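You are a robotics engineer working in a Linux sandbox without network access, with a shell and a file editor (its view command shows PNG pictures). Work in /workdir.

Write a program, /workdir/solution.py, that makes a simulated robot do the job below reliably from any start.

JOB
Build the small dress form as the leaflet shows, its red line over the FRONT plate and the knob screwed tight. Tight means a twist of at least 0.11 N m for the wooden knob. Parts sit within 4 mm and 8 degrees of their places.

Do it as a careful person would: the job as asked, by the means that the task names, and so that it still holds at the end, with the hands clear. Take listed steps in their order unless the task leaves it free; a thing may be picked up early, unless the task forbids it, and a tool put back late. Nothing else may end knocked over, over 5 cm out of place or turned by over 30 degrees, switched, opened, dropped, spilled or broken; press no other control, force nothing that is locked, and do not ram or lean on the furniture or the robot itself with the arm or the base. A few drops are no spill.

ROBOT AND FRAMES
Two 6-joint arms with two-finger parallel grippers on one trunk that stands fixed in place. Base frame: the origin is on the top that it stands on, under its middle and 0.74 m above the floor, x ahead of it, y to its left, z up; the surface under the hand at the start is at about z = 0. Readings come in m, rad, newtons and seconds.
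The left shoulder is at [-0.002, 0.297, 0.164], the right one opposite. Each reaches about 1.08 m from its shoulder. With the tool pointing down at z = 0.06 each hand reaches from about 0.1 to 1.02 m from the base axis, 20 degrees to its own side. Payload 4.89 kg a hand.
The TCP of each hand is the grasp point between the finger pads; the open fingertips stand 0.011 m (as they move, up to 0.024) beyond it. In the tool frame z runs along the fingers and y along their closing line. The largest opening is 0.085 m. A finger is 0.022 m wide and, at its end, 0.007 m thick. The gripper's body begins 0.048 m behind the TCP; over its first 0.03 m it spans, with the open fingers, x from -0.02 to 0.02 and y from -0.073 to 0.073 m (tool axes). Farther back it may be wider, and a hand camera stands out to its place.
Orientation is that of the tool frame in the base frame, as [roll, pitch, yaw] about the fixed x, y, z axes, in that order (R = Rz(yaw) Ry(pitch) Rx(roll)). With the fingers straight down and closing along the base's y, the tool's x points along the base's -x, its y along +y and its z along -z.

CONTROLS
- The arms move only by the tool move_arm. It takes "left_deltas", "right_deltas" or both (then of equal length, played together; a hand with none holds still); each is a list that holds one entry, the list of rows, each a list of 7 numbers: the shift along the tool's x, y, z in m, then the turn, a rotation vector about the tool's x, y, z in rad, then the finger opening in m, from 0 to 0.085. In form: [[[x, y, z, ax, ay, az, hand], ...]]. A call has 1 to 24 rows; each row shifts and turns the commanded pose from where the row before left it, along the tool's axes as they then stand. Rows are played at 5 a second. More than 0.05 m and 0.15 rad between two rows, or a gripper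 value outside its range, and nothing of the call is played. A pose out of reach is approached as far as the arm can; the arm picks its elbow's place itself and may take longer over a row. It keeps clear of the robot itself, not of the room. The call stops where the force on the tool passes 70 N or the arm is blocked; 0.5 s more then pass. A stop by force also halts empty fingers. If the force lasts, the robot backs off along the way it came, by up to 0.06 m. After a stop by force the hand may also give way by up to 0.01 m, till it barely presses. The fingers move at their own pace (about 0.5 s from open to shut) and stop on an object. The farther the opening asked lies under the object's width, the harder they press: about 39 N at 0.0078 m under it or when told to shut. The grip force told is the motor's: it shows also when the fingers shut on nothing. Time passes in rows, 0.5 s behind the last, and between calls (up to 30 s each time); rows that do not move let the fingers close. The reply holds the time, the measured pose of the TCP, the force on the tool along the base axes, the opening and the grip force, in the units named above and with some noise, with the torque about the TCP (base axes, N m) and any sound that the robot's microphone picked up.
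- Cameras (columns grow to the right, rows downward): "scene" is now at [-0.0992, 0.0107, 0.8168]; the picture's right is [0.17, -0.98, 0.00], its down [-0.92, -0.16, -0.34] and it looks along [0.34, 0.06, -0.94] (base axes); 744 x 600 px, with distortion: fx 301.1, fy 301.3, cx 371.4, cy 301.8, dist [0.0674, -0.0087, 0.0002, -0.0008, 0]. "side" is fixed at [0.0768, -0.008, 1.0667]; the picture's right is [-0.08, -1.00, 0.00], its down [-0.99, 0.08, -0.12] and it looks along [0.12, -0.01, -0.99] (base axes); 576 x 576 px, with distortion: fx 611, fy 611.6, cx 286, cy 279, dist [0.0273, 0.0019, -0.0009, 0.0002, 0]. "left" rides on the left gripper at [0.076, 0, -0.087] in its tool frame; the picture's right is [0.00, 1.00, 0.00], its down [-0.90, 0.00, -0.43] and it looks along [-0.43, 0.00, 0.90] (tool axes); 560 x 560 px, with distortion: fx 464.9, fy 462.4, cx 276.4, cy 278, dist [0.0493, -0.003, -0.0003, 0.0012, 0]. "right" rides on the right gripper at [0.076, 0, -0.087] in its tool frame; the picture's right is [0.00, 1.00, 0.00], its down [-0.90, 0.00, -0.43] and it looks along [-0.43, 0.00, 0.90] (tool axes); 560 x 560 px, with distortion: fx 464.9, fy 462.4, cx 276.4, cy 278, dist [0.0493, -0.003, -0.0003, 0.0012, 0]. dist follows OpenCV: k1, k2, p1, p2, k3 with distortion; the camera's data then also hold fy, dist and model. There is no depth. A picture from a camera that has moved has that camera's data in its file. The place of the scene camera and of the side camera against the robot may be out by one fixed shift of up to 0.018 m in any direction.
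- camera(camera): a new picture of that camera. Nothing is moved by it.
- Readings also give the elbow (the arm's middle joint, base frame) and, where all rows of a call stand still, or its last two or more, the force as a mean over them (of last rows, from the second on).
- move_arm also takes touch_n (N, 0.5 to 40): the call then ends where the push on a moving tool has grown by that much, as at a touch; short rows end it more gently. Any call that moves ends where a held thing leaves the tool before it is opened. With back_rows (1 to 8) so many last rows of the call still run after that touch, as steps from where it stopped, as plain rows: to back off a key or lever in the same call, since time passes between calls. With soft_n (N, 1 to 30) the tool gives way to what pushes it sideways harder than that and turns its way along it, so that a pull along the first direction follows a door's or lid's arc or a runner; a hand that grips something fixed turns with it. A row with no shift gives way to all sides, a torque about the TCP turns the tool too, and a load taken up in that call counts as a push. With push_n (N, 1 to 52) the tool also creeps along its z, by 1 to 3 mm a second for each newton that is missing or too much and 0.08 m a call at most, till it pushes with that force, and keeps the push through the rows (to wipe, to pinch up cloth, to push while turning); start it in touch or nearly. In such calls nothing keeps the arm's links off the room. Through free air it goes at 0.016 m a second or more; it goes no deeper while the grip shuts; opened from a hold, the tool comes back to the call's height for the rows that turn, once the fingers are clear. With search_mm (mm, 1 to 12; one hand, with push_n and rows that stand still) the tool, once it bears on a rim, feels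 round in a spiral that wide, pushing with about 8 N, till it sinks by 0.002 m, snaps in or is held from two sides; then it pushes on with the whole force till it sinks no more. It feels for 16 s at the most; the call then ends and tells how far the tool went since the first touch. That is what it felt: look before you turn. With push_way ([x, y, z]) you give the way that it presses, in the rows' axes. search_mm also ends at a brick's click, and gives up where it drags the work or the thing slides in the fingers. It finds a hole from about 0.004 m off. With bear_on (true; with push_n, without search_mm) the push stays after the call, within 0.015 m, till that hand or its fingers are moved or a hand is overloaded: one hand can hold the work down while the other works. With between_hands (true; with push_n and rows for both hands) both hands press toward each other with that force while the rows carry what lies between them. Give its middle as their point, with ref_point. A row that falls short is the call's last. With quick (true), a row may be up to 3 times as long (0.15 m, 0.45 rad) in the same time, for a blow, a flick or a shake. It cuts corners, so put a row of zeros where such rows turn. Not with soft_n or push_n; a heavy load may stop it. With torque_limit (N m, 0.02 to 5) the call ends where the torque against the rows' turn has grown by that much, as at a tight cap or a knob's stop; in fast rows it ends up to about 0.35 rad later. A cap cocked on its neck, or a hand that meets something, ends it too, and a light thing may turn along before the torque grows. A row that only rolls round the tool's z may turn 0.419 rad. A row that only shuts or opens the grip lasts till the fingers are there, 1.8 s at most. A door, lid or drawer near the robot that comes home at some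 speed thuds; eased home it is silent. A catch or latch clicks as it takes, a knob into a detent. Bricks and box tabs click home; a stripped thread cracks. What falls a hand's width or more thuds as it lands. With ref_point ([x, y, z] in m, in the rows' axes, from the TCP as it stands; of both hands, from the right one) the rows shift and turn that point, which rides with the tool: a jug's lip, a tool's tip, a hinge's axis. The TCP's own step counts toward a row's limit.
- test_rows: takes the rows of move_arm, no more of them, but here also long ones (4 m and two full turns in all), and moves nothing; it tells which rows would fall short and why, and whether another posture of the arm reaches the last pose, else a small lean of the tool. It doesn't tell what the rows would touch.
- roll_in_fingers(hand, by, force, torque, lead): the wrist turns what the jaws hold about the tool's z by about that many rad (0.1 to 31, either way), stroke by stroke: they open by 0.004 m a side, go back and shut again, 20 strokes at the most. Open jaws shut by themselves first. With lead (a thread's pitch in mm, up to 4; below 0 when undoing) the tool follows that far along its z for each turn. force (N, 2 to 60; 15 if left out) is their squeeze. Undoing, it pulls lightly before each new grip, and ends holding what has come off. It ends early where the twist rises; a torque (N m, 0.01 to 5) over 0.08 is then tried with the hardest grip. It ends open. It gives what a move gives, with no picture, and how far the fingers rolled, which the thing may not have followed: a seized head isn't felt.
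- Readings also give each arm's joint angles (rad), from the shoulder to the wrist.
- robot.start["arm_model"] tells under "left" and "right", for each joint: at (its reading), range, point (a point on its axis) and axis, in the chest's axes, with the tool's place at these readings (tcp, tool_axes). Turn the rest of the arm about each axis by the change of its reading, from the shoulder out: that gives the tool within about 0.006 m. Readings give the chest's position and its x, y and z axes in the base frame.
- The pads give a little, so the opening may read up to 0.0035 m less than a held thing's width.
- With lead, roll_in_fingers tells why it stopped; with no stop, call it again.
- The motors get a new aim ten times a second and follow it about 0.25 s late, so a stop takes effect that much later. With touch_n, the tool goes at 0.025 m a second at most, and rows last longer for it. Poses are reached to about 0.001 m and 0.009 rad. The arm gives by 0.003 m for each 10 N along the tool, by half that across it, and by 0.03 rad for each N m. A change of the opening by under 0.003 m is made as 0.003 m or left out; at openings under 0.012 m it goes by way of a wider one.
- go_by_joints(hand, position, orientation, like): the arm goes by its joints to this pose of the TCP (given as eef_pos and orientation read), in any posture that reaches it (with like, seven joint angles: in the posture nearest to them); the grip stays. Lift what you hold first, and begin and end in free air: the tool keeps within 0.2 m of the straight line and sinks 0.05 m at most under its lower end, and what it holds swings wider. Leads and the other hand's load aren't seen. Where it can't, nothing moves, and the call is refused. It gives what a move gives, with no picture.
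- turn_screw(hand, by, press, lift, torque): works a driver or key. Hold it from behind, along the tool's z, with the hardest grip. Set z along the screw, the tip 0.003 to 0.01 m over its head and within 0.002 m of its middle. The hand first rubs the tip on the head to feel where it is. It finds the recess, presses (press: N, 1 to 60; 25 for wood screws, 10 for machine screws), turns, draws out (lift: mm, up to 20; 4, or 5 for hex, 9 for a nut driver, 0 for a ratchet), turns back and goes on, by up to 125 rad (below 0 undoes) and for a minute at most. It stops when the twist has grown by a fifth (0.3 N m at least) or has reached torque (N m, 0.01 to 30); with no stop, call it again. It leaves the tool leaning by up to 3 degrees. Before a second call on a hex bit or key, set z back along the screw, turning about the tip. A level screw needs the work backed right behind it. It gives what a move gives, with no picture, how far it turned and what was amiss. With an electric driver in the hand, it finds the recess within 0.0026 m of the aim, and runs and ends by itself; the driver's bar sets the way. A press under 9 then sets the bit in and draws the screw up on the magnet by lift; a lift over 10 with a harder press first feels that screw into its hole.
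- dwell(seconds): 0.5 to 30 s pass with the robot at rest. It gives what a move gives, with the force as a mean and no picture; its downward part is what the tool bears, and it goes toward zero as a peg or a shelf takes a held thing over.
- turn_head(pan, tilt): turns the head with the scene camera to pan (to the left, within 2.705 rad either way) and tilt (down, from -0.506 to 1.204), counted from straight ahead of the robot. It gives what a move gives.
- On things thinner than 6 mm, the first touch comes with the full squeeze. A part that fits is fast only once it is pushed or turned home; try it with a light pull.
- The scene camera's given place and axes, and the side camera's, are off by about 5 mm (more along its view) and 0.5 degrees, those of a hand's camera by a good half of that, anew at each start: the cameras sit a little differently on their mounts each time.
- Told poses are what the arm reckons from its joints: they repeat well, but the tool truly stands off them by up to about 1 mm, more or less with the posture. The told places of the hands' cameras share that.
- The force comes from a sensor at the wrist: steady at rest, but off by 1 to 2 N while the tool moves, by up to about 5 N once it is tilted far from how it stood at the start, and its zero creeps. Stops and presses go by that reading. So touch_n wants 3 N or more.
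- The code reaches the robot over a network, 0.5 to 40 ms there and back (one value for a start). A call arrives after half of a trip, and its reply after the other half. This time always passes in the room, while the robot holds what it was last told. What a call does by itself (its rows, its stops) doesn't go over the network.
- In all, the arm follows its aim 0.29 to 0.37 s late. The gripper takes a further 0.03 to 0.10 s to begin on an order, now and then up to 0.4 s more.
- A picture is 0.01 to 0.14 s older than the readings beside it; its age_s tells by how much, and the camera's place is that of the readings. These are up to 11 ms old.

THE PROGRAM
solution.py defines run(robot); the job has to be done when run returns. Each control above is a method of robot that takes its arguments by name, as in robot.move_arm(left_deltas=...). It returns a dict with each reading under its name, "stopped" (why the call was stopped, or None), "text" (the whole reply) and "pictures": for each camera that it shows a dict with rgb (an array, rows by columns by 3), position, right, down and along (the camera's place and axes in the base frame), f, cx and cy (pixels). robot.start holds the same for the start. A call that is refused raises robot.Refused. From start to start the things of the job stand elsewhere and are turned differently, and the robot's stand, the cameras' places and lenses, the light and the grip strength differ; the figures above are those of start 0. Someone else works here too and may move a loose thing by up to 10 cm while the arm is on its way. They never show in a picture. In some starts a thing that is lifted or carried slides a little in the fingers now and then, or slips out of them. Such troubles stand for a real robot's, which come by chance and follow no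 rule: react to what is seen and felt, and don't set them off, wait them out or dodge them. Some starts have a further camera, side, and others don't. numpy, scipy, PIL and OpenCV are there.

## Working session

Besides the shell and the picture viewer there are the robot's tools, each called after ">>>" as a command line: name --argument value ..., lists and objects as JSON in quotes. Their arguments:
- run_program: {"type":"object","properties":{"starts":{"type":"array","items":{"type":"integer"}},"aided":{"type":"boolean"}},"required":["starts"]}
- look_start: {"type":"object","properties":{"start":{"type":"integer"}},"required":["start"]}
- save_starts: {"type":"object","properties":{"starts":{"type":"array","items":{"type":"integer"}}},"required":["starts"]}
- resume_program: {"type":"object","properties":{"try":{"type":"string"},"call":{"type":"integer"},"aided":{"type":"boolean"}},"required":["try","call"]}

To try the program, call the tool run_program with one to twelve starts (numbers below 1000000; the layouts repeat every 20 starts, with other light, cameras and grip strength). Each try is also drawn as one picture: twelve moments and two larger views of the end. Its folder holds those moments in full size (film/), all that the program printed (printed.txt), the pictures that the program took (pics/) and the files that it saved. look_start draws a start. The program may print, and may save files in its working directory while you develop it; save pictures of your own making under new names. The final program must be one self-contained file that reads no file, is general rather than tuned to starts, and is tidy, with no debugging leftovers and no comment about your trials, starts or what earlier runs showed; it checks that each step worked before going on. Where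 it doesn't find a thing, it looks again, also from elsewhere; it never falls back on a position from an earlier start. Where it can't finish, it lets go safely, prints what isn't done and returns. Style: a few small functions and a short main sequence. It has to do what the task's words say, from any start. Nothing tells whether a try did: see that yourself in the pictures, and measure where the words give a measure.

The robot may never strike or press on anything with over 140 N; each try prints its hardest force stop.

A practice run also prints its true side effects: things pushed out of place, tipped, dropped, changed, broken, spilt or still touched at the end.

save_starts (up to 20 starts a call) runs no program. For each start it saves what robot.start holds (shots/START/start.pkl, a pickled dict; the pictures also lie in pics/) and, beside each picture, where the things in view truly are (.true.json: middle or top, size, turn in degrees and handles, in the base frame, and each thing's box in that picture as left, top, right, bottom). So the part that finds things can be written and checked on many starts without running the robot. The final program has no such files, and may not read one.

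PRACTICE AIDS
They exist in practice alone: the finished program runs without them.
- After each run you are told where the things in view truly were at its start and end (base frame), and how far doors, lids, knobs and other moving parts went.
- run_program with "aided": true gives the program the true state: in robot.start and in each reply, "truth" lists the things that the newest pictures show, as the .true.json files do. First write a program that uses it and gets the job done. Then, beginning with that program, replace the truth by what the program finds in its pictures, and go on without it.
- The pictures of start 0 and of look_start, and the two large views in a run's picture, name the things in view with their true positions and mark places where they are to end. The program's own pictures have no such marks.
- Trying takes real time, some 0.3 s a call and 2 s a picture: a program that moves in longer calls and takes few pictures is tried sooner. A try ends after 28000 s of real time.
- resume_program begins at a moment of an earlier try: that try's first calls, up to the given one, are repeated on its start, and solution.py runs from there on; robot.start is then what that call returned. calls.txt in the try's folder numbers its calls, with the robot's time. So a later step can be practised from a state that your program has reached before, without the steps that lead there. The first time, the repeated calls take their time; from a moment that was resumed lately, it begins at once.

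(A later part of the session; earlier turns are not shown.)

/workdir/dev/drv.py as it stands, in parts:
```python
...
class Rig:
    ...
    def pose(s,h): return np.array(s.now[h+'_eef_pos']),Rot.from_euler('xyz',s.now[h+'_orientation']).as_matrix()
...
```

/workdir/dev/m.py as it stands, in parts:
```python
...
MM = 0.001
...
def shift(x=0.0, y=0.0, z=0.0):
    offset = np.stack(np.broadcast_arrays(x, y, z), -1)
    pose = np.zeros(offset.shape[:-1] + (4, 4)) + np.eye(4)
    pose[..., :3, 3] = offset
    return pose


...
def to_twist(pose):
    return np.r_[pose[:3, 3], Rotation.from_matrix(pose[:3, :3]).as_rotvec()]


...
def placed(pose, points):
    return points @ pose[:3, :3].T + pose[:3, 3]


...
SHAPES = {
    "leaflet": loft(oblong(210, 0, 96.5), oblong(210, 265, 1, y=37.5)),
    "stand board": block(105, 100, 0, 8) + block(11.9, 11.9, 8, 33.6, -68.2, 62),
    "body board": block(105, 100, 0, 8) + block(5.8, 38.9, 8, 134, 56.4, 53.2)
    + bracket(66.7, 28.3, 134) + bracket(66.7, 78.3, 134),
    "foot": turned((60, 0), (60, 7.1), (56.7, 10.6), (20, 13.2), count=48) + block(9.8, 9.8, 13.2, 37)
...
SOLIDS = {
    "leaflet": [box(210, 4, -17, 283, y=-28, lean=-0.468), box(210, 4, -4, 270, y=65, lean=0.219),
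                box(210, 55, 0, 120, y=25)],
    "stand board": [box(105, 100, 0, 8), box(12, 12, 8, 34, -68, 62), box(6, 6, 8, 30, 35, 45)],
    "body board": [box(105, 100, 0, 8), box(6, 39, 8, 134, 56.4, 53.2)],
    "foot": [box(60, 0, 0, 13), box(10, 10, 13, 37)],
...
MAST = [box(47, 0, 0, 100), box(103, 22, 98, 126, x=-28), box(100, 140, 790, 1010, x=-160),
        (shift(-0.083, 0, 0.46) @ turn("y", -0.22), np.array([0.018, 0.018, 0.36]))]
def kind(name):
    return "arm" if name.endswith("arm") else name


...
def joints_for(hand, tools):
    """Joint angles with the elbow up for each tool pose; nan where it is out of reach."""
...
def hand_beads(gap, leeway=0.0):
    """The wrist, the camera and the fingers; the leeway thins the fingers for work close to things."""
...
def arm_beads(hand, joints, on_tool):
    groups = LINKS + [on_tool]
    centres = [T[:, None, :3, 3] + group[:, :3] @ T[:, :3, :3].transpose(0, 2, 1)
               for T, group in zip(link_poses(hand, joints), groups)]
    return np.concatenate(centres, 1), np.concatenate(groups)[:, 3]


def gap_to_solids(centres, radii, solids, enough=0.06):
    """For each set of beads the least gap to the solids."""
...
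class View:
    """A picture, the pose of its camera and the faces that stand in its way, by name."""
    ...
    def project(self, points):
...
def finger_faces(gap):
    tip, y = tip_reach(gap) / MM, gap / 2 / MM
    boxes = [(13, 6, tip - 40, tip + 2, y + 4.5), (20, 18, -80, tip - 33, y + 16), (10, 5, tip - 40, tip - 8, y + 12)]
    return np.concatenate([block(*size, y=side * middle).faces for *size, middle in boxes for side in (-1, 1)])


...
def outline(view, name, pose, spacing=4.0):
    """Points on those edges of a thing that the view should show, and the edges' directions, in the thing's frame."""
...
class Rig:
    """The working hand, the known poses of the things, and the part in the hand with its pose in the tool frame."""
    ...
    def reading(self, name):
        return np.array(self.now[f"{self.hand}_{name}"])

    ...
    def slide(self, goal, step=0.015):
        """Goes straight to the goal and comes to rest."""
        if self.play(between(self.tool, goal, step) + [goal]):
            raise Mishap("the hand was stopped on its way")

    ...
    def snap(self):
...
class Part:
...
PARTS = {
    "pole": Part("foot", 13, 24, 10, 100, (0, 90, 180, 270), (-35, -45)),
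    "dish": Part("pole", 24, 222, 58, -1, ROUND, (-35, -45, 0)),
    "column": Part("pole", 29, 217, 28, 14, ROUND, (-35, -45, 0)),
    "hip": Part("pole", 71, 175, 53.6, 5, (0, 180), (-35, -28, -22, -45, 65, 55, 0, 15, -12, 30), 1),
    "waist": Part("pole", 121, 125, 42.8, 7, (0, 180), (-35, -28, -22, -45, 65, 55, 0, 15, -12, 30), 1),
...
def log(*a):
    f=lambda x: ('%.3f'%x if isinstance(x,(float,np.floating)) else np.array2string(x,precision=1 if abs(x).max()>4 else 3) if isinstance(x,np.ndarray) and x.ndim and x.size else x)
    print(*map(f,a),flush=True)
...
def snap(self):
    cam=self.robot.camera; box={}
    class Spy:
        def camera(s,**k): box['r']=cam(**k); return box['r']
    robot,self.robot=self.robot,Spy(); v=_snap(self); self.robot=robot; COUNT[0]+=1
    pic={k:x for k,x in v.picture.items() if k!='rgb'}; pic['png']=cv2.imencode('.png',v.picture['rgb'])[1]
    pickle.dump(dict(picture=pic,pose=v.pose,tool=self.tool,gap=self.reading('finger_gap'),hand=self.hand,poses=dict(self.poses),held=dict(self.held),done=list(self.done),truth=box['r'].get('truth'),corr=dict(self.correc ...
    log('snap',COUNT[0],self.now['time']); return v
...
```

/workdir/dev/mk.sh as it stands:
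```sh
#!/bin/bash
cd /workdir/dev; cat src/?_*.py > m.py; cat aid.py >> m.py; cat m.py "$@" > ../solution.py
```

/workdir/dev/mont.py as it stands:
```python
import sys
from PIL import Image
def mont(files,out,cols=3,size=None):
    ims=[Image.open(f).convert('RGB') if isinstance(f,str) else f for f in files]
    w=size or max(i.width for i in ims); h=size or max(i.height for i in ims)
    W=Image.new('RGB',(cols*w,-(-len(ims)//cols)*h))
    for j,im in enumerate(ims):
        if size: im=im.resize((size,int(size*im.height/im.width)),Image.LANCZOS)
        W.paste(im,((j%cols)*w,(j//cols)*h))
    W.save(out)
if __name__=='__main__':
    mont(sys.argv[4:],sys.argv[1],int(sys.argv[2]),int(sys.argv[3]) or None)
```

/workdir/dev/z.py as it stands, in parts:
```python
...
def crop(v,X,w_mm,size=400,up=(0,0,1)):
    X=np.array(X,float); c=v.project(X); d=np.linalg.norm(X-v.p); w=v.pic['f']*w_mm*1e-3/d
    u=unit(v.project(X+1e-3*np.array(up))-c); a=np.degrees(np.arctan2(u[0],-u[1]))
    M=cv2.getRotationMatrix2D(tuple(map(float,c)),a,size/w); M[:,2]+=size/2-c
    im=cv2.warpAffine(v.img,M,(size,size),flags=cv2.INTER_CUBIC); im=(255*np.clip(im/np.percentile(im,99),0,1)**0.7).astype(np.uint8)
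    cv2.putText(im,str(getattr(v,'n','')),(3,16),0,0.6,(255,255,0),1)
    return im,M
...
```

View /workdir/runs/009_start9/film.png

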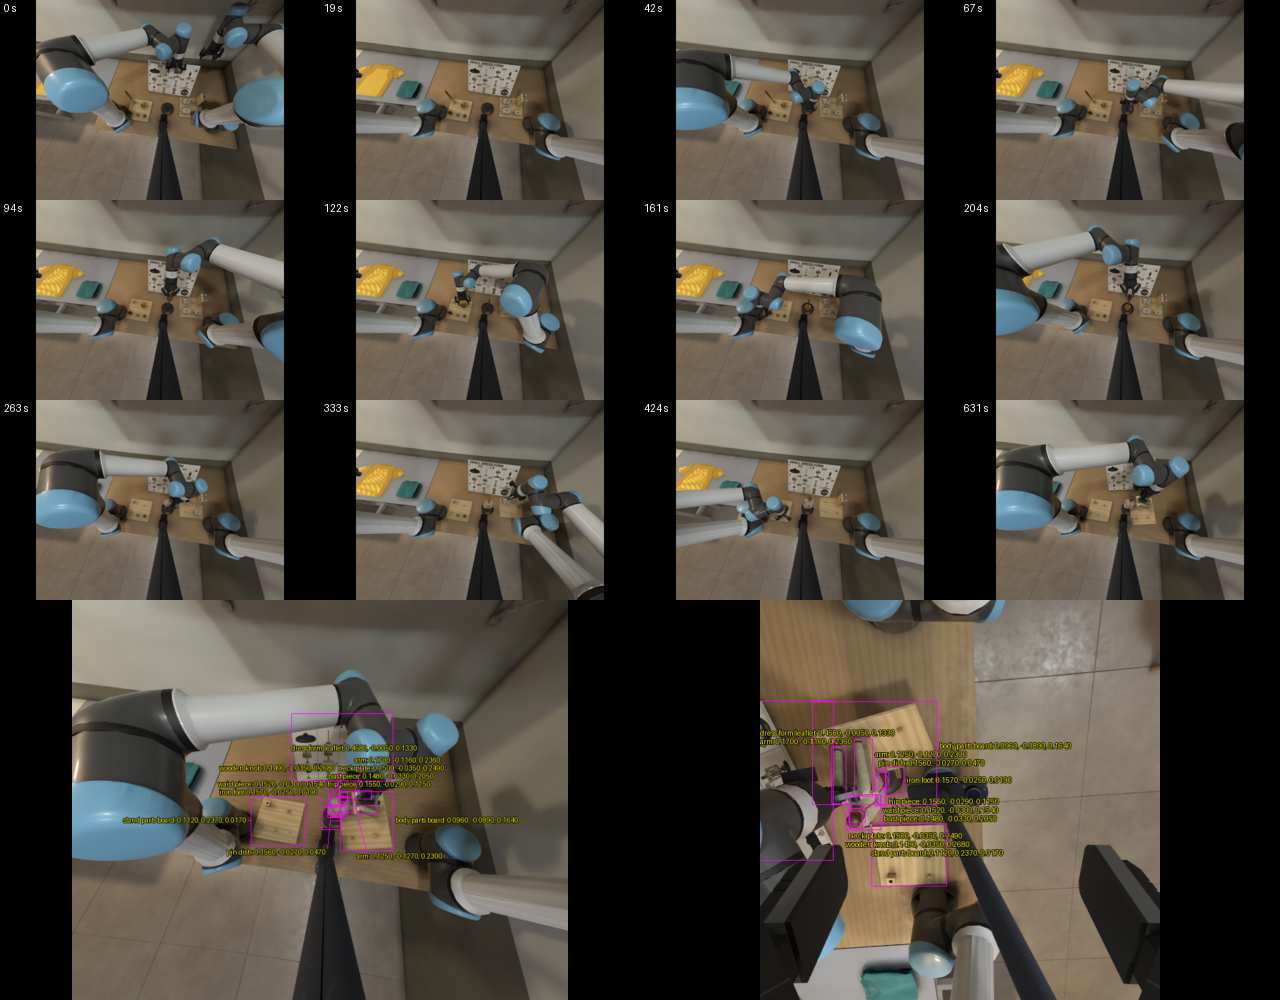

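```bash
cd /workdir/runs/009_start9; grep -v '^right_\|^chest\|^head\|^t_eef' printed.txt | cut -c1-200 | head -230
```

```text
travel right [ 1.5  -0.08  0.32  0.24  1.57  0.  ] [0.012 0.048] 5
travel left [ 1.4  -0.4   0.9   0.5   1.57  0.  ] [0.019 0.048] 4
['foot', 'pole', 'dish', 'column', 'hip', 'waist', 'bust', 'neck plate', 'first arm', 'second arm', 'knob', 'leaflet', 'body board', 'stand board']
travel left [0.838 0.179 2.066 1.969 1.277 0.797] [0.048 0.048] 4
snap 1 25.800
travel left [1.07  0.145 2.069 2.065 1.593 2.992] [0.048 0.021] 3
snap 2 30.600
travel left [ 1.202  0.331  1.84   1.824  1.774 -0.508] [0.021 0.021] 3
snap 3 39.300
travel left [1.057 0.148 2.08  2.128 1.57  0.009] [0.02  0.037] 2
snap 4 41.800
calibrate left 4 [-0.2 -0.6  3.5 -2.1  0.9 -5.4] [  156.1   -24.4     0.5     0.      0.  -1429.6]
travel left [ 1.4  -0.4   0.9   0.5   1.57  0.  ] [0.036 0.048] 3
travel right [0.967 0.221 1.975 1.797 1.534 0.087] [0.048 0.048] 3
snap 5 55.200
travel right [ 0.9   -0.082  2.364  2.312  1.424 -1.367] [0.048 0.034] 2
snap 6 58.700
travel right [ 1.082 -0.042  2.333  2.338  1.659 -2.062] [0.034 0.038] 2
snap 7 61.400
travel right [ 0.91  -0.032  2.292  2.213  1.482  1.083] [0.038 0.048] 3
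snap 8 68.600
calibrate right 4 [-1.4  2.5  0.  -3.5 -3.4  4. ] [  155.3   -25.7     0.5     0.      0.  -1446.2]
===== pole 68.600
travel right [1.063 0.318 1.379 1.934 1.197 2.155] [0.048 0.048] 2
snap 9 72.100
refit pole [ 0.3 -0.4 -0.   0.3  0.   7.3] 0.827
plan pole [4 2] [16 24] 14
travel right [ 1.007  0.722  1.045  1.433  1.05  -2.18 ] [0.048 0.016] 3
snap 10 82.600
refit pole [ 0.327  0.265  0.    -0.018 -0.993 -0.263] 0.955
gap 0.0099 34.7 [-1.9  0.8  0. ]
lifted 0.0099 [-2.2  1.2 -1.3]
travel right [ 0.756 -0.02   1.842  1.309  1.223 -2.602] [0.02  0.048] 2
snap 11 94.000
in hand pole [ 0.218 -0.406  0.454 -3.694  0.499  0.494] 0.942
snap 12 96.000
in hand pole [-0.2 -0.4 -0.1 -5.  -0.6 -0.4] 0.958
refit foot [ 0.258  0.095 -0.202  1.27  -0.256  1.805] 0.964
try 0 0 [-0.5 -0.1 28.2]
  -> False [0.4 0.  5.3] [-2.1  0.9 -1.1]
down [-0.385 -0.102  2.965] [-2.1 -0.2 -1.2]
stop stopped in row 9 (right hand): the force on the tool changed by as much as was asked; the commanded pose now l [-3.   0.9  0.1]
seat True [-0.484 -0.171 -0.774] [-3.   0.9  0.1]
snap 13 108.300
refit pole [-0.199  0.177 -0.    -0.752 -1.247  0.043] 0.945
===== dish 108.300
travel right [ 1.298  0.434  1.718  2.207  1.763 -1.848] [0.042 0.042] 2
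snap 14 112.500
refit dish [ 0.4 -1.7  0.1  0.1  0.   4.7] 0.905
plan dish [37 11] [44 64] 30
travel right [ 0.998  0.653  1.402  1.595  1.154 -2.457] [0.042 0.029] 2
snap 15 117.800
refit dish [ 0.119 -0.081 -0.029  0.061 -0.034 -0.247] 0.886
gap 0.0581 34.7 [-1.9  0.6  0.5]
lifted 0.0581 [-1.8  1.2 -1.4]
travel right [ 0.83   0.024  1.485  0.946  1.322 -2.772] [0.029 0.033] 2
snap 16 129.300
in hand dish [ 0.1  0.   0.3  0.5 -4.2 -1. ] 0.895
snap 17 131.200
in hand dish [-0.386  0.044 -0.151 -0.407  0.376  0.297] 0.893
refit pole [ 0.091 -0.265 -0.542  1.443 -0.033  2.432] 0.934
try 0 0 [  0.1   0.2 226.8]
  -> False [ -0.    0.8 203.7] [-1.   0.4 -1.3]
down [-1.3 -0.6  4.9] [-1.3 -0.1 -1.1]
stop stopped in row 9 (right hand): the force on the tool changed by as much as was asked; the commanded pose now l [-1.3  0.6 -0.2]
seat True [-1.101 -0.202  0.593] [-1.3  0.6 -0.2]
snap 18 154.900
refit dish [-0.634 -0.415  0.313 -2.3   -0.406 -0.105] 0.924
===== column 154.900
travel right [ 1.368  0.592  1.383  2.021  1.552 -0.377] [0.041 0.022] 2
snap 19 160.700
refit column [ 0.1 -1.5  0.1  0.6 -0.1 -4.3] 0.882
plan column [1 8] [60 80] 16
travel right [ 1.5  -0.08  0.32  0.24  1.57  0.  ] [0.028 0.048] 4
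travel left [ 1.108 -0.369  2.539  1.624  1.86   2.704] [0.048 0.03 ] 3
snap 20 178.700
refit column [-1.453  0.764  0.092 -0.007 -0.079 -0.555] 0.875
gap 0.0279 35.0 [-0.9 -0.9  1. ]
lifted 0.0279 [-1.  -0.4 -0.7]
travel left [ 0.772 -0.028  1.517  1.084  1.102 -2.338] [0.013 0.033] 2
snap 21 195.800
in hand column [ 0.86   1.261 -0.001  0.193  0.028 -2.118] 0.835
snap 22 197.700
in hand column [ 0.084 -0.111  0.235 -0.924 -0.935 -0.004] 0.841
refit pole [ -1.2   0.2   0.1   0.1 -13.9   0.8] 0.948
try 0 0 [ -0.3   0.8 221.2]
  -> False [  0.3   0.4 198.4] [ 2.4 -1.8 -1.8]
down [ 0.398 -1.162  1.314] [ 2.4 -1.7 -1.8]
stop stopped in row 5 (left hand): the force on the tool changed by as much as was asked; the commanded pose now li [ 2.2 -1.7 -1. ]
seat True [ 0.397 -1.154  0.814] [ 2.2 -1.7 -1. ]
snap 23 220.100
refit column [ 0.2 -0.9  0.5  6.8  0.  -0.2] 0.899
===== hip 220.100
travel left [ 1.272  0.314  1.838  2.321  1.679 -2.577] [0.043 0.045] 2
snap 24 224.700
refit hip [-0.7 -0.3 -0.   0.3 -0.5 -5.8] 0.870
plan hip [2 7] [4 9] 2
travel left [1.282 0.759 1.156 1.443 1.7   2.896] [0.045 0.011] 4
snap 25 238.200
refit hip [-1.185  0.06   0.235  0.095  0.339 -1.187] 0.886
gap 0.0537 34.5 [ 0.4 -0.9  1.7]
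lifted 0.0537 [-0.8 -0.3 -1.1]
travel left [1.141 0.175 1.283 1.003 1.711 2.875] [0.029 0.044] 2
snap 26 249.400
in hand hip [-0.2 -1.3  0.1  3.   4.1 12.2] 0.903
snap 27 251.400
in hand hip [-0.  -0.4  0.3 -0.5 -0.1  5.8] 0.895
refit pole [ 0.5  0.4 -0.3  9.6  7.2 -1.1] 0.942
try 0 0 [  0.3   0.2 178.7]
  -> False [ -1.2   0.1 157.5] [-0.6 -0.7 -0.1]
stop stopped in row 6 (left hand): the force on the tool changed by as much as was asked; the commanded pose now li [-0.9  0.5  1.2]
down [ 0.1  0.5 50. ] [-0.9  0.5  1.2]
stop stopped in row 5 (left hand): the force on the tool changed by as much as was asked; the commanded pose now li [-1.2  0.1  1.1]
seat True [-0.1  0.6 50. ] [-1.2  0.1  1.1]
snap 28 269.000
refit hip [-0.9  0.6  0.6 -4.2  5.3  3.4] 0.874
===== waist 269.000
travel left [1.183 0.647 1.311 1.882 1.386 1.176] [0.039 0.03 ] 3
snap 29 275.000
refit waist [-0.656 -1.607  0.066  1.633  0.275  1.307] 0.833
plan waist [1 2] [ 7 12] 1
travel left [ 1.4  -0.4   0.9   0.5   1.57  0.  ] [0.029 0.048] 4
travel right [ 0.862 -0.266  2.524  1.778  1.963  2.512] [0.048 0.027] 5
snap 30 294.700
refit waist [ 1.735 -1.015  0.099  0.019 -0.347 -3.577] 0.700
gap 0.0411 30.2 [ 0.2  0.1 -0.4]
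lifted 0.0411 [ 0.  -0.5 -2. ]
travel right [1.196 0.136 1.343 0.92  1.864 2.729] [0.014 0.039] 4
snap 31 307.200
in hand waist [-0.9 -1.1  0.8 -7.2 -0.6  0.7] 0.864
snap 32 309.200
in hand waist [ 0.385 -0.14   0.087 -0.698 -1.355 -1.471] 0.815
refit pole [ 0.4 -0.1 -0.8 -6.1 -0.1  6.6] 0.862
try 0 0 [  0.1  -0.  128.5]
  -> False [ -0.7   0.1 106.9] [ 0.9 -0.4 -1. ]
down [0.01  0.101 2.746] [ 1.1 -0.2 -1.1]
stop stopped in row 5 (right hand): the force on the tool changed by as much as was asked; the commanded pose now l [ 0.7 -0.6  0. ]
seat True [-0.598  0.172  2.026] [ 0.7 -0.6  0. ]
snap 33 326.100
refit waist [1.124 0.183 1.24  0.524 0.842 1.206] 0.744
===== bust 326.100
travel right [ 0.308 -0.757  2.575  2.003  1.495  2.759] [0.039 0.041] 3
snap 34 331.000
refit bust [ 0.1 -2.3 -0.1  0.  -0.   5.2] 0.824
plan bust [41 46] [38 45] 75
travel right [ 0.405 -0.513  2.464  1.951  1.571  1.953] [0.041 0.042] 2
snap 35 335.500
refit bust [-0.015  0.329  0.021  0.076  0.137 -0.43 ] 0.801
gap 0.0253 34.8 [0.4 0.  1.5]
lifted 0.0249 [ 0.5  0.  -1.1]
travel right [ 1.017 -0.22   1.556  1.33   1.588  2.445] [0.044 0.045] 2
snap 36 347.000
in hand bust [-0.  -1.   0.5  8.9 -0.9 -2.5] 0.795
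snap 37 349.000
in hand bust [-0.4  0.4  0.3  5.1  0.7  0.9] 0.797
refit pole [ 0.  0.  0. -0. -0.  0.] 0.000
try 0 0 [ -0.3  -0.5 101.1]
  -> False [-0.7 -0.9 78.5] [ 0.5  0.1 -0.1]
down [ 0.262 -0.192  1.979] [0.  0.1 0.3]
stop stopped in row 5 (right hand): the force on the tool changed by as much as was asked; the commanded pose now l [0.3 0.1 1.8]
seat True [-0.276  0.138  1.681] [0.3 0.1 1.8]
snap 38 364.300
refit bust [ 0.86   0.316  0.734  0.285 -0.933 -0.09 ] 0.750
===== neck plate 364.300
travel right [1.157 0.479 1.725 2.174 1.132 1.5  ] [0.039 0.039] 2
snap 39 368.900
refit neck plate [ 0.9 -0.6 -0.   0.   0.1  4.5] 0.896
plan neck plate [34  4] [152 180] 125
travel right [ 1.372  0.522  1.603  2.125  1.571 -0.413] [0.037 0.046] 2
snap 40 376.100
refit neck plate [-0.386 -0.144  0.003 -0.014 -0.009 -0.438] 0.779
gap 0.0297 35.1 [0.6 0.3 1.6]
lifted 0.0297 [ 0.5 -0.4 -0.3]
travel right [ 1.006 -0.251  1.744  1.492  1.574  2.184] [0.042 0.035] 2
snap 41 390.800
in hand neck plate [ 0.4  1.6  0.9  2.1 -8.7 -0.3] 0.902
snap 42 392.700
in hand neck plate [ 0.2  0.5  0.3  0.9 -7.8 -1.1] 0.867
refit pole [ 0.431  0.221  0.364 -2.557  1.454 -1.205] 0.832
try 0 0 [-0.3 -0.1 24.5]
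  -> False [0.139 0.032 3.213] [0.2 0.  0.4]
down [0.103 0.118 3.212] [0.1 0.2 0.1]
stop stopped in row 7 (right hand): the force on the tool changed by as much as was asked; the commanded pose now l [0.5 0.1 1. ]
seat True [0.297 0.035 1.916] [0.5 0.1 1. ]
snap 43 404.500
refit neck plate [-0.929 -0.545  0.478  0.504 -1.209  0.016] 0.846
===== knob 404.500
travel right [1.114 0.32  1.904 2.174 1.134 1.452] [0.037 0.039] 2
snap 44 408.700
refit knob [ 0.832 -1.102  0.117  0.019  0.021 -3.895] 0.825
plan knob [23 23] [138 132] 259
travel right [ 1.5  -0.08  0.32  0.24  1.57  0.  ] [0.04  0.048] 4
travel left [ 1.026 -0.594  2.659  2.065  1.571  2.017] [0.048 0.032] 3
snap 45 424.600
refit knob [-1.476  0.556  0.     0.051  0.017 -0.353] 0.878
gap 0.0268 35.2 [ 0.3 -0.1 -0.2]
lifted 0.0268 [ 0.  -0.1 -1. ]
travel left [ 1.062 -0.139  1.646  1.514  1.573  0.153] [0.044 0.048] 2
snap 46 437.200
in hand knob [ 1.3 -0.6  0.6  3.9  4.2 -0.2] 0.886
snap 47 439.200
in hand knob [ 0.375 -0.18   0.007  1.021 -1.625  0.106] 0.862
refit pole [-0.491  0.221  0.011  0.227 -0.824 -1.927] 0.795
try 0 0 [ 0.1  0.1 15.1]
stop stopped in row 13 (left hand): the force on the tool changed by as much as was asked; the commanded pose now l [0.4 0.2 0.9]
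  -> True [-0.2  0.2  8.5] [0.4 0.2 0.9]
snap 48 443.400
ht_eef_pos: [-0.062, -0.2518, 0.727]
fingers rolled: 18.5
strokes: 7 [-4.4  1.8  4.2]
fingers rolled: 15.708
strokes: 6 [-4.4  1.5  1.1]
8, -0.002, -1.642]
fingers rolled: 3.281
strokes: 4
stopped: the twist at the wrist rose to the torque asked for [-0.588 -0.043  0.889]
snap 49 606.500
refit knob [-1.298  0.601  0.538 -1.327 -1.291  0.29 ] 0.865
===== first arm 606.500
travel left [0.969 0.87  0.657 1.266 1.212 0.921] [0.048 0.048] 2
snap 50 611.100
refit first arm [-1.5 -0.8 -0.1  0.3 -0.2 -9.1] 0.788
plan first arm [4 6] [ 6 12] 4
travel left [ 1.165  1.124  0.19   1.015  1.694 -0.379] [0.048 0.024] 2
snap 51 616.200
refit first arm [-0.2 -0.1 -0.   0.   0.   9.9] 0.828
gap 0.0211 34.9 [-1.  -1.4  0.6]
lifted 0.0209 [-1.6 -0.8 -6.6]
travel left [ 1.148  0.169  1.441  1.37   1.652 -0.275] [0.002 0.001] 3
snap 52 628.800
```

```bash
cd /workdir/dev; cat > rv.py <<'E'
# rv.py RUN out cols size n[:name,name][@zoomname] ... : overlays of believed poses on saved views
import sys,glob,pickle
from m import *
from mont import *
def load(run,n):
    d=pickle.load(open(glob.glob(f'../runs/{int(run):03d}_*')[0]+'/v%03d.pkl'%int(n),'rb'))
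    pic=d['picture']; pic['rgb']=cv2.imdecode(pic['png'],1)
    things={**d['poses'],**{k:d['tool']@v for k,v in d['held'].items()}}
    scr={k:placed(T,SHAPES[kind(k)].faces) for k,T in things.items()}; scr['fingers']=placed(d['tool'],finger_faces(d['gap']))
    d['things']=things; d['view']=View(pic,d['pose'],scr); return d
def draw(v,things,size=560,centre=None,span=None,gamma=.75,step=3.0):
    if centre is None: c=np.array([280,280.]); w=560
    else: c=v.project(centre); w=v.picture['f']*span/((centre-v.pose[:3,3])@v.pose[:3,2])
    k=size/w; M=np.array([[k,0,size/2-k*c[0]],[0,k,size/2-k*c[1]]])
    im=cv2.warpAffine(v.picture['rgb'],M,(size,size),flags=cv2.INTER_CUBIC); im=(255*(im/255.)**gamma).astype(np.uint8)
    for name,T in things.items():
        p,_=outline(v,name,T,max(step*2/k,1))
        for u in v.project(placed(T,p))@M[:,:2].T+M[:,2]: cv2.circle(im,tuple(map(int,np.round(u))),1,(0,255,255),-1) if size>700 else cv2.circle(im,tuple(map(int,np.round(u))),0,(0,255,255),-1)
    return Image.fromarray(im)
if __name__=='__main__':
    run,cols,size=sys.argv[1],int(sys.argv[2]),int(sys.argv[3]); ims=[]
    for a in sys.argv[4:]:
        a,_,z=a.partition('@'); n,_,names=a.partition(':'); d=load(run,n); th=d['things']
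        sel=th if names=='*' else {k:T for k,T in th.items() if any(k.startswith(x) for x in names.split(',') if x)}
        c=s=None
        if z:
            z=z.split(','); k=[k for k in th if k.startswith(z[0])][0]; c=placed(th[k],np.array(list(map(float,z[2:5])) if len(z)>2 else [0,0,0.])*MM); s=float(z[1])*MM
        ims.append(draw(d['view'],sel,size,c,s))
    mont(ims,'../pics/a.png',cols)
E
python3 rv.py 9 3 500 27:* 28:* 50:* 51 52 51@first,60,-10,0,-10; grep -n "" ../runs/009_start9/calls.txt | sed -n 95,112p | cut -c1-220
```

```text
95:95 214.9 s move_arm
96:96 215.7 s move_arm
97:97 217.3 s move_arm
98:98 218.5 s move_arm
99:99 220.1 s move_arm
100:100 220.2 s camera
101:101 221.7 s move_arm
102:102 224.7 s move_arm
103:103 224.7 s camera
104:104 226.2 s move_arm
105:105 231.9 s move_arm
106:106 237.3 s move_arm
107:107 238.2 s move_arm
108:108 238.2 s camera
109:109 239.5 s move_arm
110:110 242.1 s move_arm
111:111 243.3 s move_arm
112:112 246.4 s move_arm
```

View /workdir/pics/a.png

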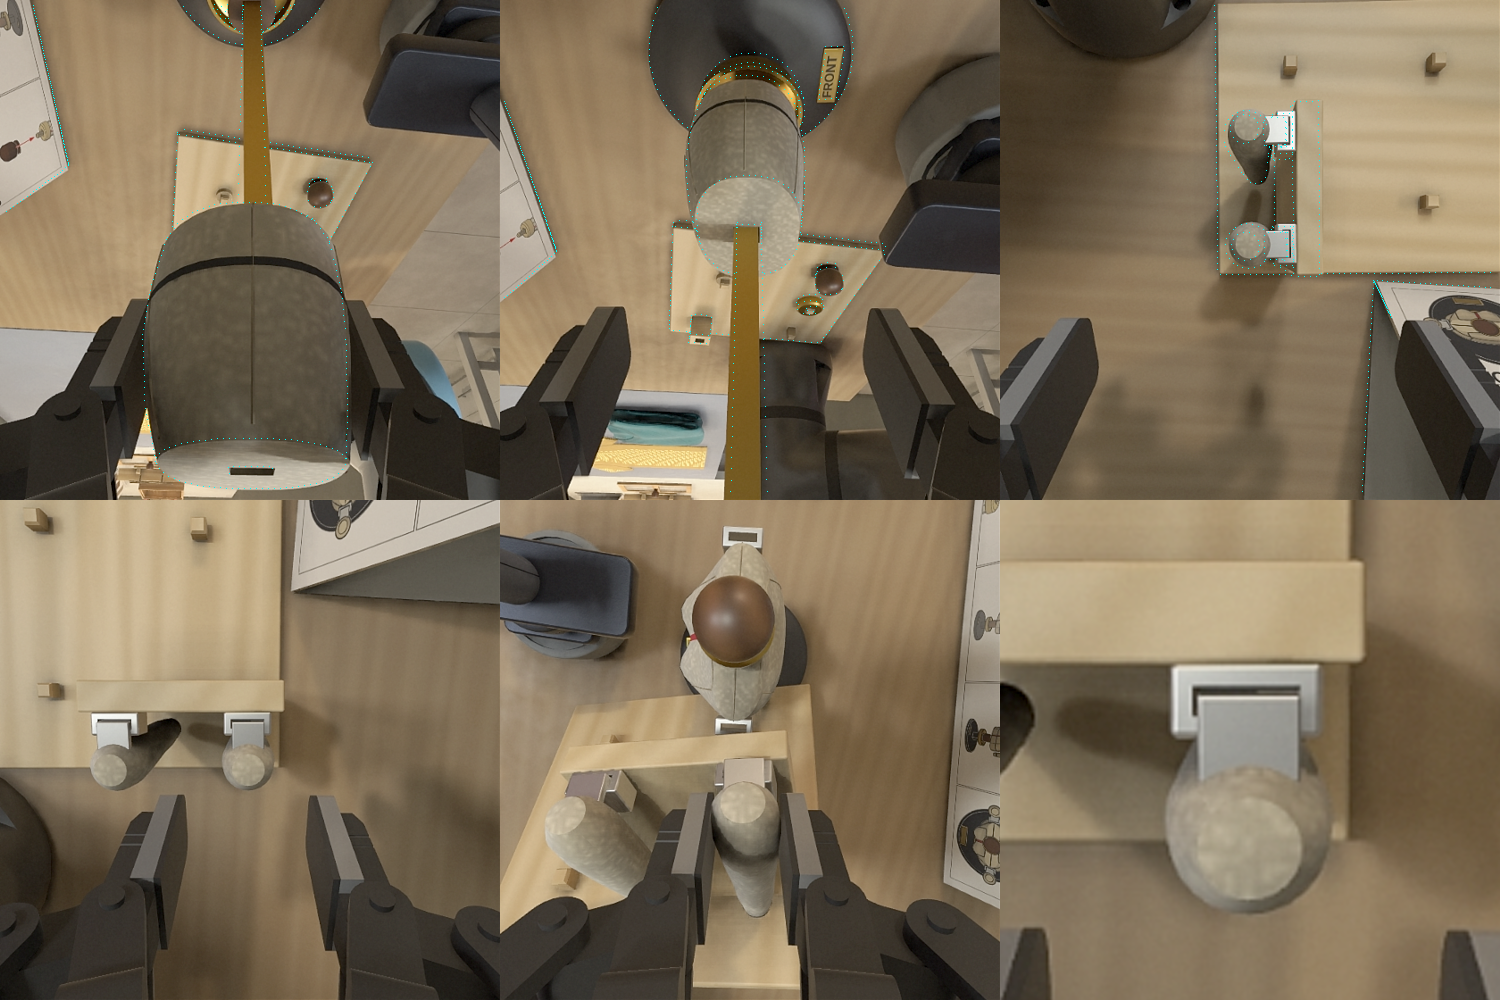

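```bash
cd /workdir/dev; cat > t6.py <<'E'
from rv import *
d=load(9,27); P=d['poses']; H=d['held']['hip']; print(d['hand'],to_twist(H)*1000)
seat=P['pole']@shift(z=.071)
for h in (100,75,50,25,0):
    tool=seat@shift(z=h*MM)@inv(H)
    print(h,'pole top in tool',placed(inv(tool)@P['pole'],np.array([0,0,.246]))*1000, 'shoulder',placed(inv(tool)@P['pole'],np.array([0,0,.235]))*1000)
    q=joints_for('left',tool); c,r=arm_beads('left',q,hand_beads(.0537))
    for k in('leaflet','pole','stand board','body board','bust','first arm'):
        S=[(P[k]@pl,s) for pl,s in SOLIDS[kind(k)]]
        print('  ',k,'%.0f'%(1000*gap_to_solids(c[:,5:],r[5:],S)[0]),end='')
    print('  mast %.0f'%(1000*gap_to_solids(c[:,5:],r[5:],MAST)[0]))
for n in (1,27,28,33,49,51,52):
    t=load(9,n)['truth']; t=t['things'] if isinstance(t,dict) else t
    print(n,[(x['name'][:8],x['centre'],x['yaw'],x['tilt']) for x in t if x['name'][:3] in('dre','iro','hip','squ','woo','arm')])
E
python3 t6.py; sed -n 112,130p ../runs/009_start9/calls.txt; python3 rv.py 9 3 560 51@first,30,-14,0,-8 50@second,30,-14,0,-8 52@bust,30,-42.7,0,48 52@first,50,-14,0,-8 49@bust,40,42.7,0,48 49@bust,40,-42.7,0,48
```

```text
left [   4.4      1.55    29.645 3046.503  -19.306 -755.276]
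100 pole top in tool [-30.634   1.568 -36.67 ] shoulder [-25.495   1.566 -26.944]
   leaflet 60   pole 18   stand board 60   body board 60   bust 60   first arm 60  mast 60
75 pole top in tool [-42.312   1.574 -58.775] shoulder [-37.173   1.572 -49.049]
   leaflet 60   pole 16   stand board 60   body board 60   bust 60   first arm 60  mast 60
50 pole top in tool [-53.99   1.58 -80.88] shoulder [-48.851   1.578 -71.153]
   leaflet 60   pole 16   stand board 60   body board 60   bust 60   first arm 60  mast 53
25 pole top in tool [ -65.668    1.586 -102.984] shoulder [-60.529   1.584 -93.258]
   leaflet 60   pole 16   stand board 60   body board 60   bust 60   first arm 60  mast 43
0 pole top in tool [ -77.346    1.592 -125.089] shoulder [ -72.207    1.59  -115.363]
   leaflet 60   pole 16   stand board 60   body board 60   bust 60   first arm 60  mast 39
1 [('iron foo', [0.157, -0.025, 0.019], -82.0, 0), ('square p', [0.177, 0.302, 0.131], -93.0, 0), ('wooden c', [0.066, 0.307, 0.029], -93.0, 0), ('hip piec', [0.146, -0.192, 0.033], -89.0, 0), ('arm', [0.227, -0.319, 0.083], -89.0, 4), ('arm', [0.276, -0.319, 0.083], -89.0, 4), ('wooden k', [0.054, 0.174, 0.022], -93.0, 0), ('dress fo', [0.409, -0.024, 0.133], -93.0, 0)]
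27 [('iron foo', [0.157, -0.025, 0.019], -82.0, 0), ('square p', [0.155, -0.025, 0.135], -82.0, 1), ('wooden c', [0.156, -0.026, 0.063], 8.0, 0), ('hip piec', [0.157, -0.022, 0.298], -82.0, 1), ('arm', [0.226, -0.319, 0.083], -89.0, 4), ('arm', [0.275, -0.318, 0.083], -89.0, 4), ('wooden k', [0.054, 0.174, 0.022], -93.0, 0), ('dress fo', [0.409, -0.024, 0.133], -93.0, 0)]
28 [('iron foo', [0.157, -0.025, 0.019], -82.0, 0), ('square p', [0.156, -0.025, 0.135], -82.0, 0), ('wooden c', [0.156, -0.026, 0.063], 8.0, 0), ('hip piec', [0.158, -0.025, 0.109], -82.0, 0), ('arm', [0.226, -0.319, 0.083], -89.0, 4), ('arm', [0.275, -0.318, 0.083], -89.0, 4), ('wooden k', [0.054, 0.174, 0.022], -93.0, 0), ('dress fo', [0.409, -0.024, 0.133], -93.0, 0)]
33 [('iron foo', [0.157, -0.025, 0.019], -82.0, 0), ('square p', [0.157, -0.024, 0.135], -82.0, 1), ('wooden c', [0.157, -0.025, 0.063], 8.0, 0), ('hip piec', [0.158, -0.024, 0.109], -82.0, 0), ('arm', [0.226, -0.319, 0.083], -89.0, 4), ('arm', [0.275, -0.318, 0.083], -89.0, 3), ('wooden k', [0.054, 0.174, 0.022], -93.0, 0), ('dress fo', [0.409, -0.024, 0.133], -93.0, 0)]
49 [('iron foo', [0.157, -0.025, 0.019], -82.0, 0), ('square p', [0.157, -0.025, 0.135], -84.0, 0), ('wooden c', [0.157, -0.025, 0.063], 7.0, 0), ('hip piec', [0.158, -0.025, 0.109], -83.0, 0), ('arm', [0.226, -0.319, 0.083], -89.0, 4), ('arm', [0.275, -0.318, 0.083], -89.0, 4), ('wooden k', [0.157, -0.025, 0.262], 158.0, 0), ('dress fo', [0.409, -0.024, 0.133], -93.0, 0)]
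51 [('iron foo', [0.157, -0.025, 0.019], -82.0, 0), ('square p', [0.157, -0.025, 0.135], -84.0, 0), ('wooden c', [0.157, -0.025, 0.063], 7.0, 0), ('hip piec', [0.158, -0.025, 0.109], -83.0, 0), ('arm', [0.226, -0.319, 0.083], -89.0, 4), ('arm', [0.275, -0.318, 0.083], -89.0, 4), ('wooden k', [0.157, -0.025, 0.262], 158.0, 0), ('dress fo', [0.409, -0.024, 0.133], -93.0, 0)]
52 [('iron foo', [0.157, -0.025, 0.019], -82.0, 0), ('square p', [0.153, -0.022, 0.136], -83.0, 2), ('wooden c', [0.156, -0.025, 0.063], 6.0, 2), ('hip piec', [0.155, -0.023, 0.109], -85.0, 2), ('arm', [0.126, -0.121, 0.252], -86.0, 47), ('arm', [0.169, -0.107, 0.261], -82.0, 45), ('wooden k', [0.15, -0.019, 0.262], 159.0, 2), ('dress fo', [0.458, -0.005, 0.133], -81.0, 0)]
112 246.4 s move_arm
113 249.4 s move_arm
114 249.4 s camera
115 251.4 s move_arm
116 251.4 s camera
117 252.6 s move_arm
118 257.6 s move_arm
119 263.0 s move_arm
120 264.7 s move_arm
121 266.1 s move_arm
122 267.4 s move_arm
123 269.0 s move_arm
124 269.0 s camera
125 270.3 s move_arm
126 275.0 s move_arm
127 275.0 s camera
128 281.0 s move_arm
129 283.0 s move_arm
130 284.3 s move_arm
```

View /workdir/pics/a.png

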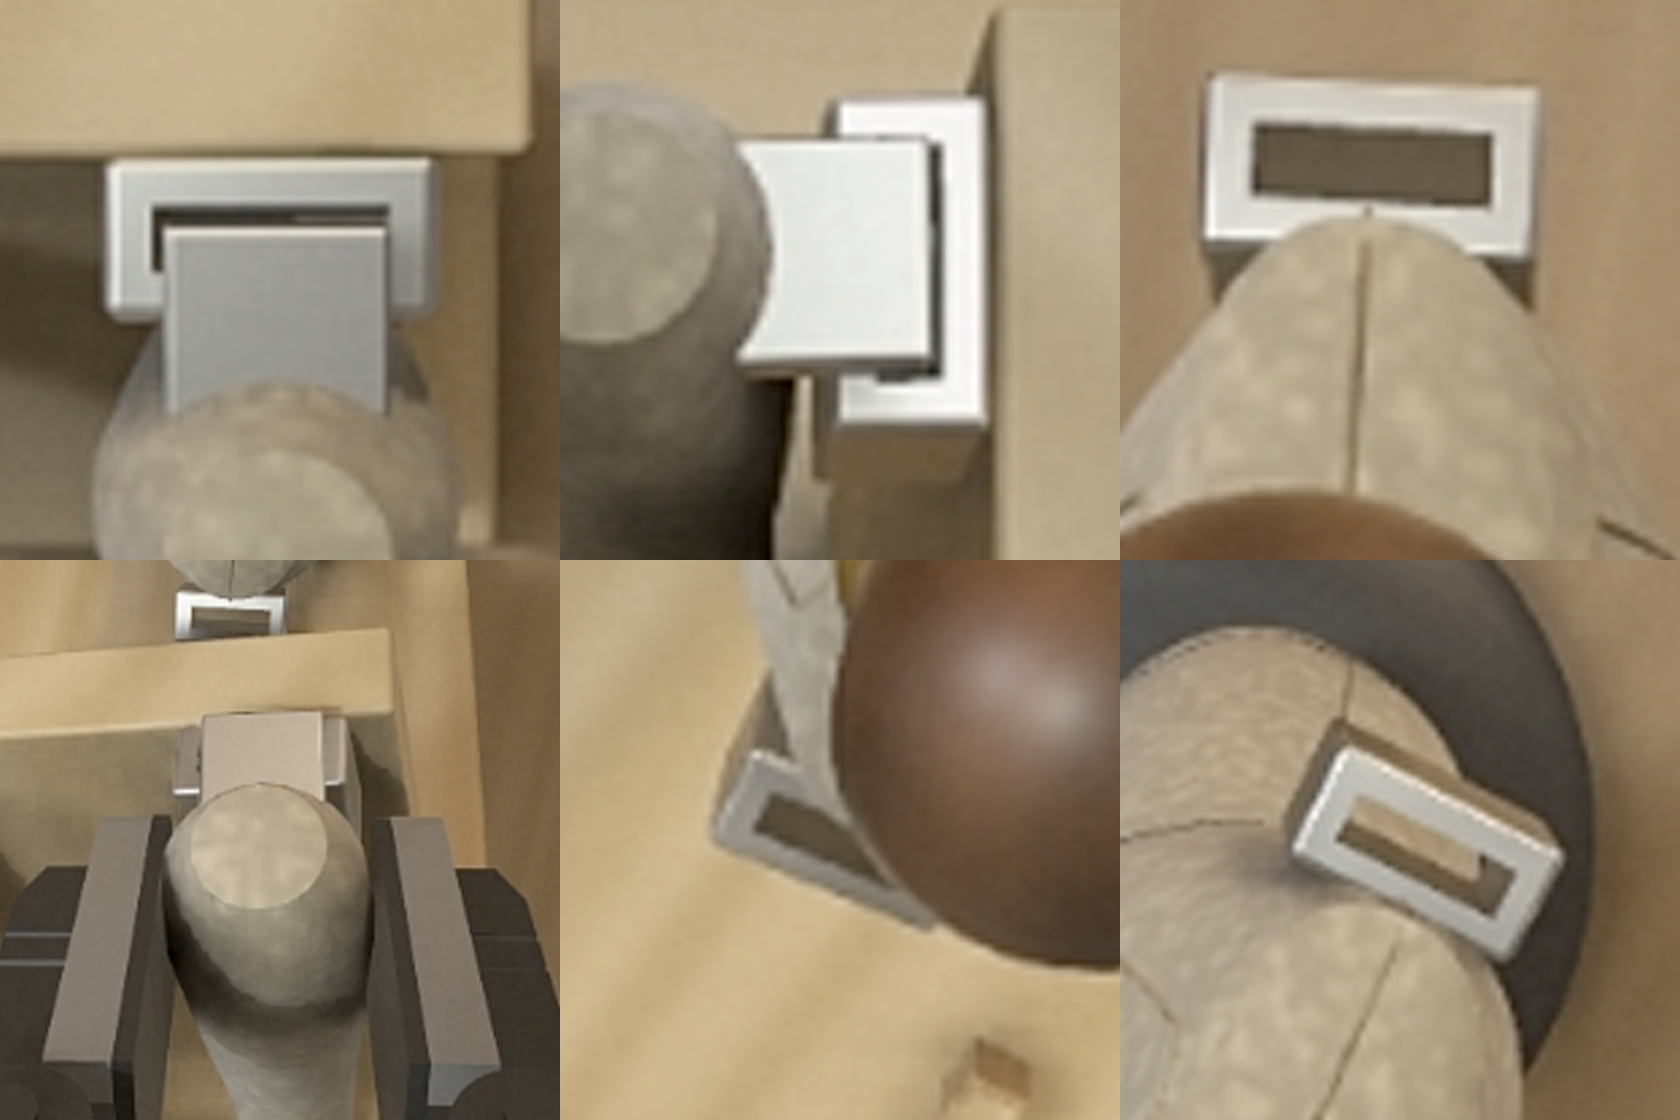

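```bash
cd /workdir/dev; cat > res.py <<'E'
# res.py RUN N : prints a snippet that restores the rig as at view N
import sys,glob,pickle,numpy as np
d=pickle.load(open(glob.glob(f'../runs/{int(sys.argv[1]):03d}_*')[0]+'/v%03d.pkl'%int(sys.argv[2]),'rb'))
L=lambda D:'{'+','.join('%r:np.array(%r)'%(k,np.round(v,7).tolist()) for k,v in D.items())+'}'
print(f'''
def restore(robot):
    rig=Rig(robot); rig.hand={d['hand']!r}; rig.poses={L(d['poses'])}; rig.held={L(d['held'])}; rig.corrections={L(d['corr'])}; rig.done={d['done']!r}
    if not rig.held: rig.openings[rig.hand]={min(float(d['gap']),.085)}
    for n in rig.held: rig.openings[rig.hand]=max(PARTS[kind(n)].width*MM-0.012,0)
    COUNT[0]={int(sys.argv[2])}
    return rig
''')
E
python3 res.py 9 27 > r.py; cat > x1.py <<'E'
def run(robot):
    rig=restore(robot); seat=rig.poses['pole']@shift(z=.071); H=rig.held['hip']
    def st(tag): 
        T=inv(seat)@rig.tool@H; R=rig.tool[:3,:3]
        log(tag,to_twist(T)*1000,'F',rig.reading('force'),'M',rig.reading('moment'))
    for h in list(range(140,60,-10))+list(range(60,42,-2)):
        rig.slide(seat@shift(z=h*MM)@inv(H),0.003); st(h)
        if rig.reading('force')[2]>18: break
    rig.snap(); robot.camera(camera='scene'); robot.camera(camera='right')
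    print(rig.tool)
E
./mk.sh r.py x1.py
```

```text
(no output)
```

>>> resume_program --try "009_start9" --call 118 --aided true

```text
start 9: the program ran to its end; ended at 281 s after 20 calls; force stops 0; side effects: form pole is still touched; form hips is still touched; picture: runs/010_start9/film.png
truly, at the start (base frame, m): iron foot middle [0.157, -0.025, 0.019], turned -82.0 degrees; square pole middle [0.177, 0.302, 0.131], turned -93.0 degrees; pin dish middle [0.156, 0.2, 0.021], turned -93.0 degrees; wooden column middle [0.066, 0.307, 0.029], turned -93.0 degrees; hip piece middle [0.146, -0.192, 0.033], turned -89.0 degrees; waist piece middle [0.146, -0.296, 0.022], turned -89.0 degrees; bust piece middle [0.241, -0.196, 0.046], turned -89.0 degrees; neck plate middle [0.057, 0.24, 0.013], turned -93.0 degrees; arm middle [0.227, -0.319, 0.083], turned -89.0 degrees; arm middle [0.276, -0.319, 0.083], turned -89.0 degrees; wooden knob middle [0.054, 0.174, 0.022], turned -93.0 degrees; dress form leaflet middle [0.409, -0.024, 0.133], turned -93.0 degrees; body parts board middle [0.196, -0.244, 0.067], turned -89.0 degrees
truly, at the end (base frame, m): iron foot middle [0.157, -0.025, 0.019], turned -82.0 degrees; square pole middle [0.156, -0.025, 0.135], turned -82.0 degrees; pin dish middle [0.156, -0.025, 0.044], turned -82.0 degrees; wooden column middle [0.156, -0.025, 0.063], turned 8.0 degrees; hip piece middle [0.157, -0.025, 0.158], turned -83.0 degrees; waist piece middle [0.145, -0.296, 0.022], turned -89.0 degrees; bust piece middle [0.24, -0.195, 0.046], turned -89.0 degrees; neck plate middle [0.057, 0.24, 0.013], turned -93.0 degrees; arm middle [0.226, -0.319, 0.083], turned -89.0 degrees; arm middle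 [0.275, -0.318, 0.083], turned -89.0 degrees; wooden knob middle [0.054, 0.174, 0.022], turned -93.0 degrees; dress form leaflet middle [0.409, -0.024, 0.133], turned -93.0 degrees; body parts board middle [0.196, -0.244, 0.067], turned -89.0 degrees; stand parts board middle [0.112, 0.237, 0.017], turned -93.0 degrees
140 [  0.    0.2 139.6   1.1  -0.6  -3.9] F [-0.6 -1.  -0.2] M [ 0.11 -0.04 -0.01]
130 [ -0.3   0.2 130.7   1.1  -0.6  -3.9] F [-0.9 -1.  -0.3] M [ 0.12 -0.07 -0.02]
120 [  0.4   0.2 119.7   1.3  -0.6   6.1] F [-0.7 -0.3 -0.5] M [ 0.05 -0.05 -0.02]
110 [ -0.6  -0.2 110.3   1.1  -1.6  -3.9] F [-0.6 -0.6 -0.4] M [ 0.08 -0.06 -0.02]
100 [  0.4  -0.1 100.5   1.1  -1.6  -3.9] F [-0.7 -0.9 -0.5] M [ 0.12 -0.06 -0.02]
90 [-0.2 -0.  89.4 -0.5  1.4  6.1] F [-0.8 -0.9 -0.2] M [ 0.12 -0.07 -0.03]
80 [-0.5 -0.3 80.2 -0.6  0.4 -2.9] F [-0.5 -0.9 -0.6] M [ 0.13 -0.04 -0.01]
70 [ 0.1  0.8 69.8 -0.6  0.4 -2.9] F [-1.  -0.7 -0.5] M [ 0.11 -0.08 -0.04]
60 [-0.1 -0.1 59.9 -0.5  0.5  8.1] F [-0.8 -0.4 -0.4] M [ 0.06 -0.07 -0.02]
58 [-0.1 -0.3 57.8 -0.6  0.4 -2.9] F [-0.8 -0.9 -0.1] M [ 0.11 -0.07 -0.02]
56 [-0.2 -0.4 56.5 -0.6  0.4 -2.9] F [-0.8 -0.9 -0.3] M [ 0.12 -0.07 -0.03]
54 [-0.3 -0.3 54.4 -0.6  0.4 -2.9] F [-0.9 -0.7 -0.5] M [ 0.1  -0.08 -0.04]
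52 [-0.1  0.7 51.7  1.3  0.4  7.1] F [-0.7 -0.9 -0.5] M [ 0.13 -0.05 -0.02]
50 [ 0.6 -0.2 49.9 -0.6  0.4 -1.9] F [-0.4 -0.8 -0.4] M [ 0.1  -0.02 -0.01]
48 [ 0.1 -0.3 49.7  1.1  0.4 -2.9] F [-0.8 -0.9  4.4] M [ 0.15 -0.05 -0.05]
46 [ 0.4 -0.1 49.6 -0.5  0.4  6.1] F [-0.7 -0.6 14.2] M [ 0.2   0.06 -0.02]
44 [ 1.2  0.4 49.2 -3.4  4.5 -1.5] F [-1.2  0.1 28. ] M [0.41 0.14 0.02]
snap 28 281.300
[[ 0.102 -0.993 -0.054  0.158]
 [-0.883 -0.115  0.454 -0.033]
 [-0.457  0.001 -0.889  0.161]
 [ 0.     0.     0.     1.   ]]
```

```bash
cd /workdir/runs/010_start9; ls . pics film; python3 - <<'E'
from PIL import Image
import glob,sys
sys.path.insert(0,'/workdir/dev')
from mont import mont
f=sorted(glob.glob('pics/*.png')); print(f)
ims=[]
for x in f[-3:]:
    im=Image.open(x)
    if 'scene' in x: im=im.crop((330,200,510,380))
    if 'right' in x: im=im.crop((20,150,280,410))
    ims.append(im.resize((560,560),Image.BICUBIC).point(lambda v:255*(v/255)**.7))
mont(ims,'/workdir/pics/a.png',3)
E
```

```text
.:
calls.txt
film
film.png
pics
printed.txt
solution.py
v028.pkl

film:
00_0s.png
01_25s.png
02_42s.png
03_59s.png
04_79s.png
05_102s.png
06_122s.png
07_148s.png
08_179s.png
09_215s.png
10_260s.png
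11_281s.png

pics:
168_left.json
168_left.png
169_scene.json
169_scene.png
170_right.json
170_right.png
['pics/168_left.png', 'pics/169_scene.png', 'pics/170_right.png']
```

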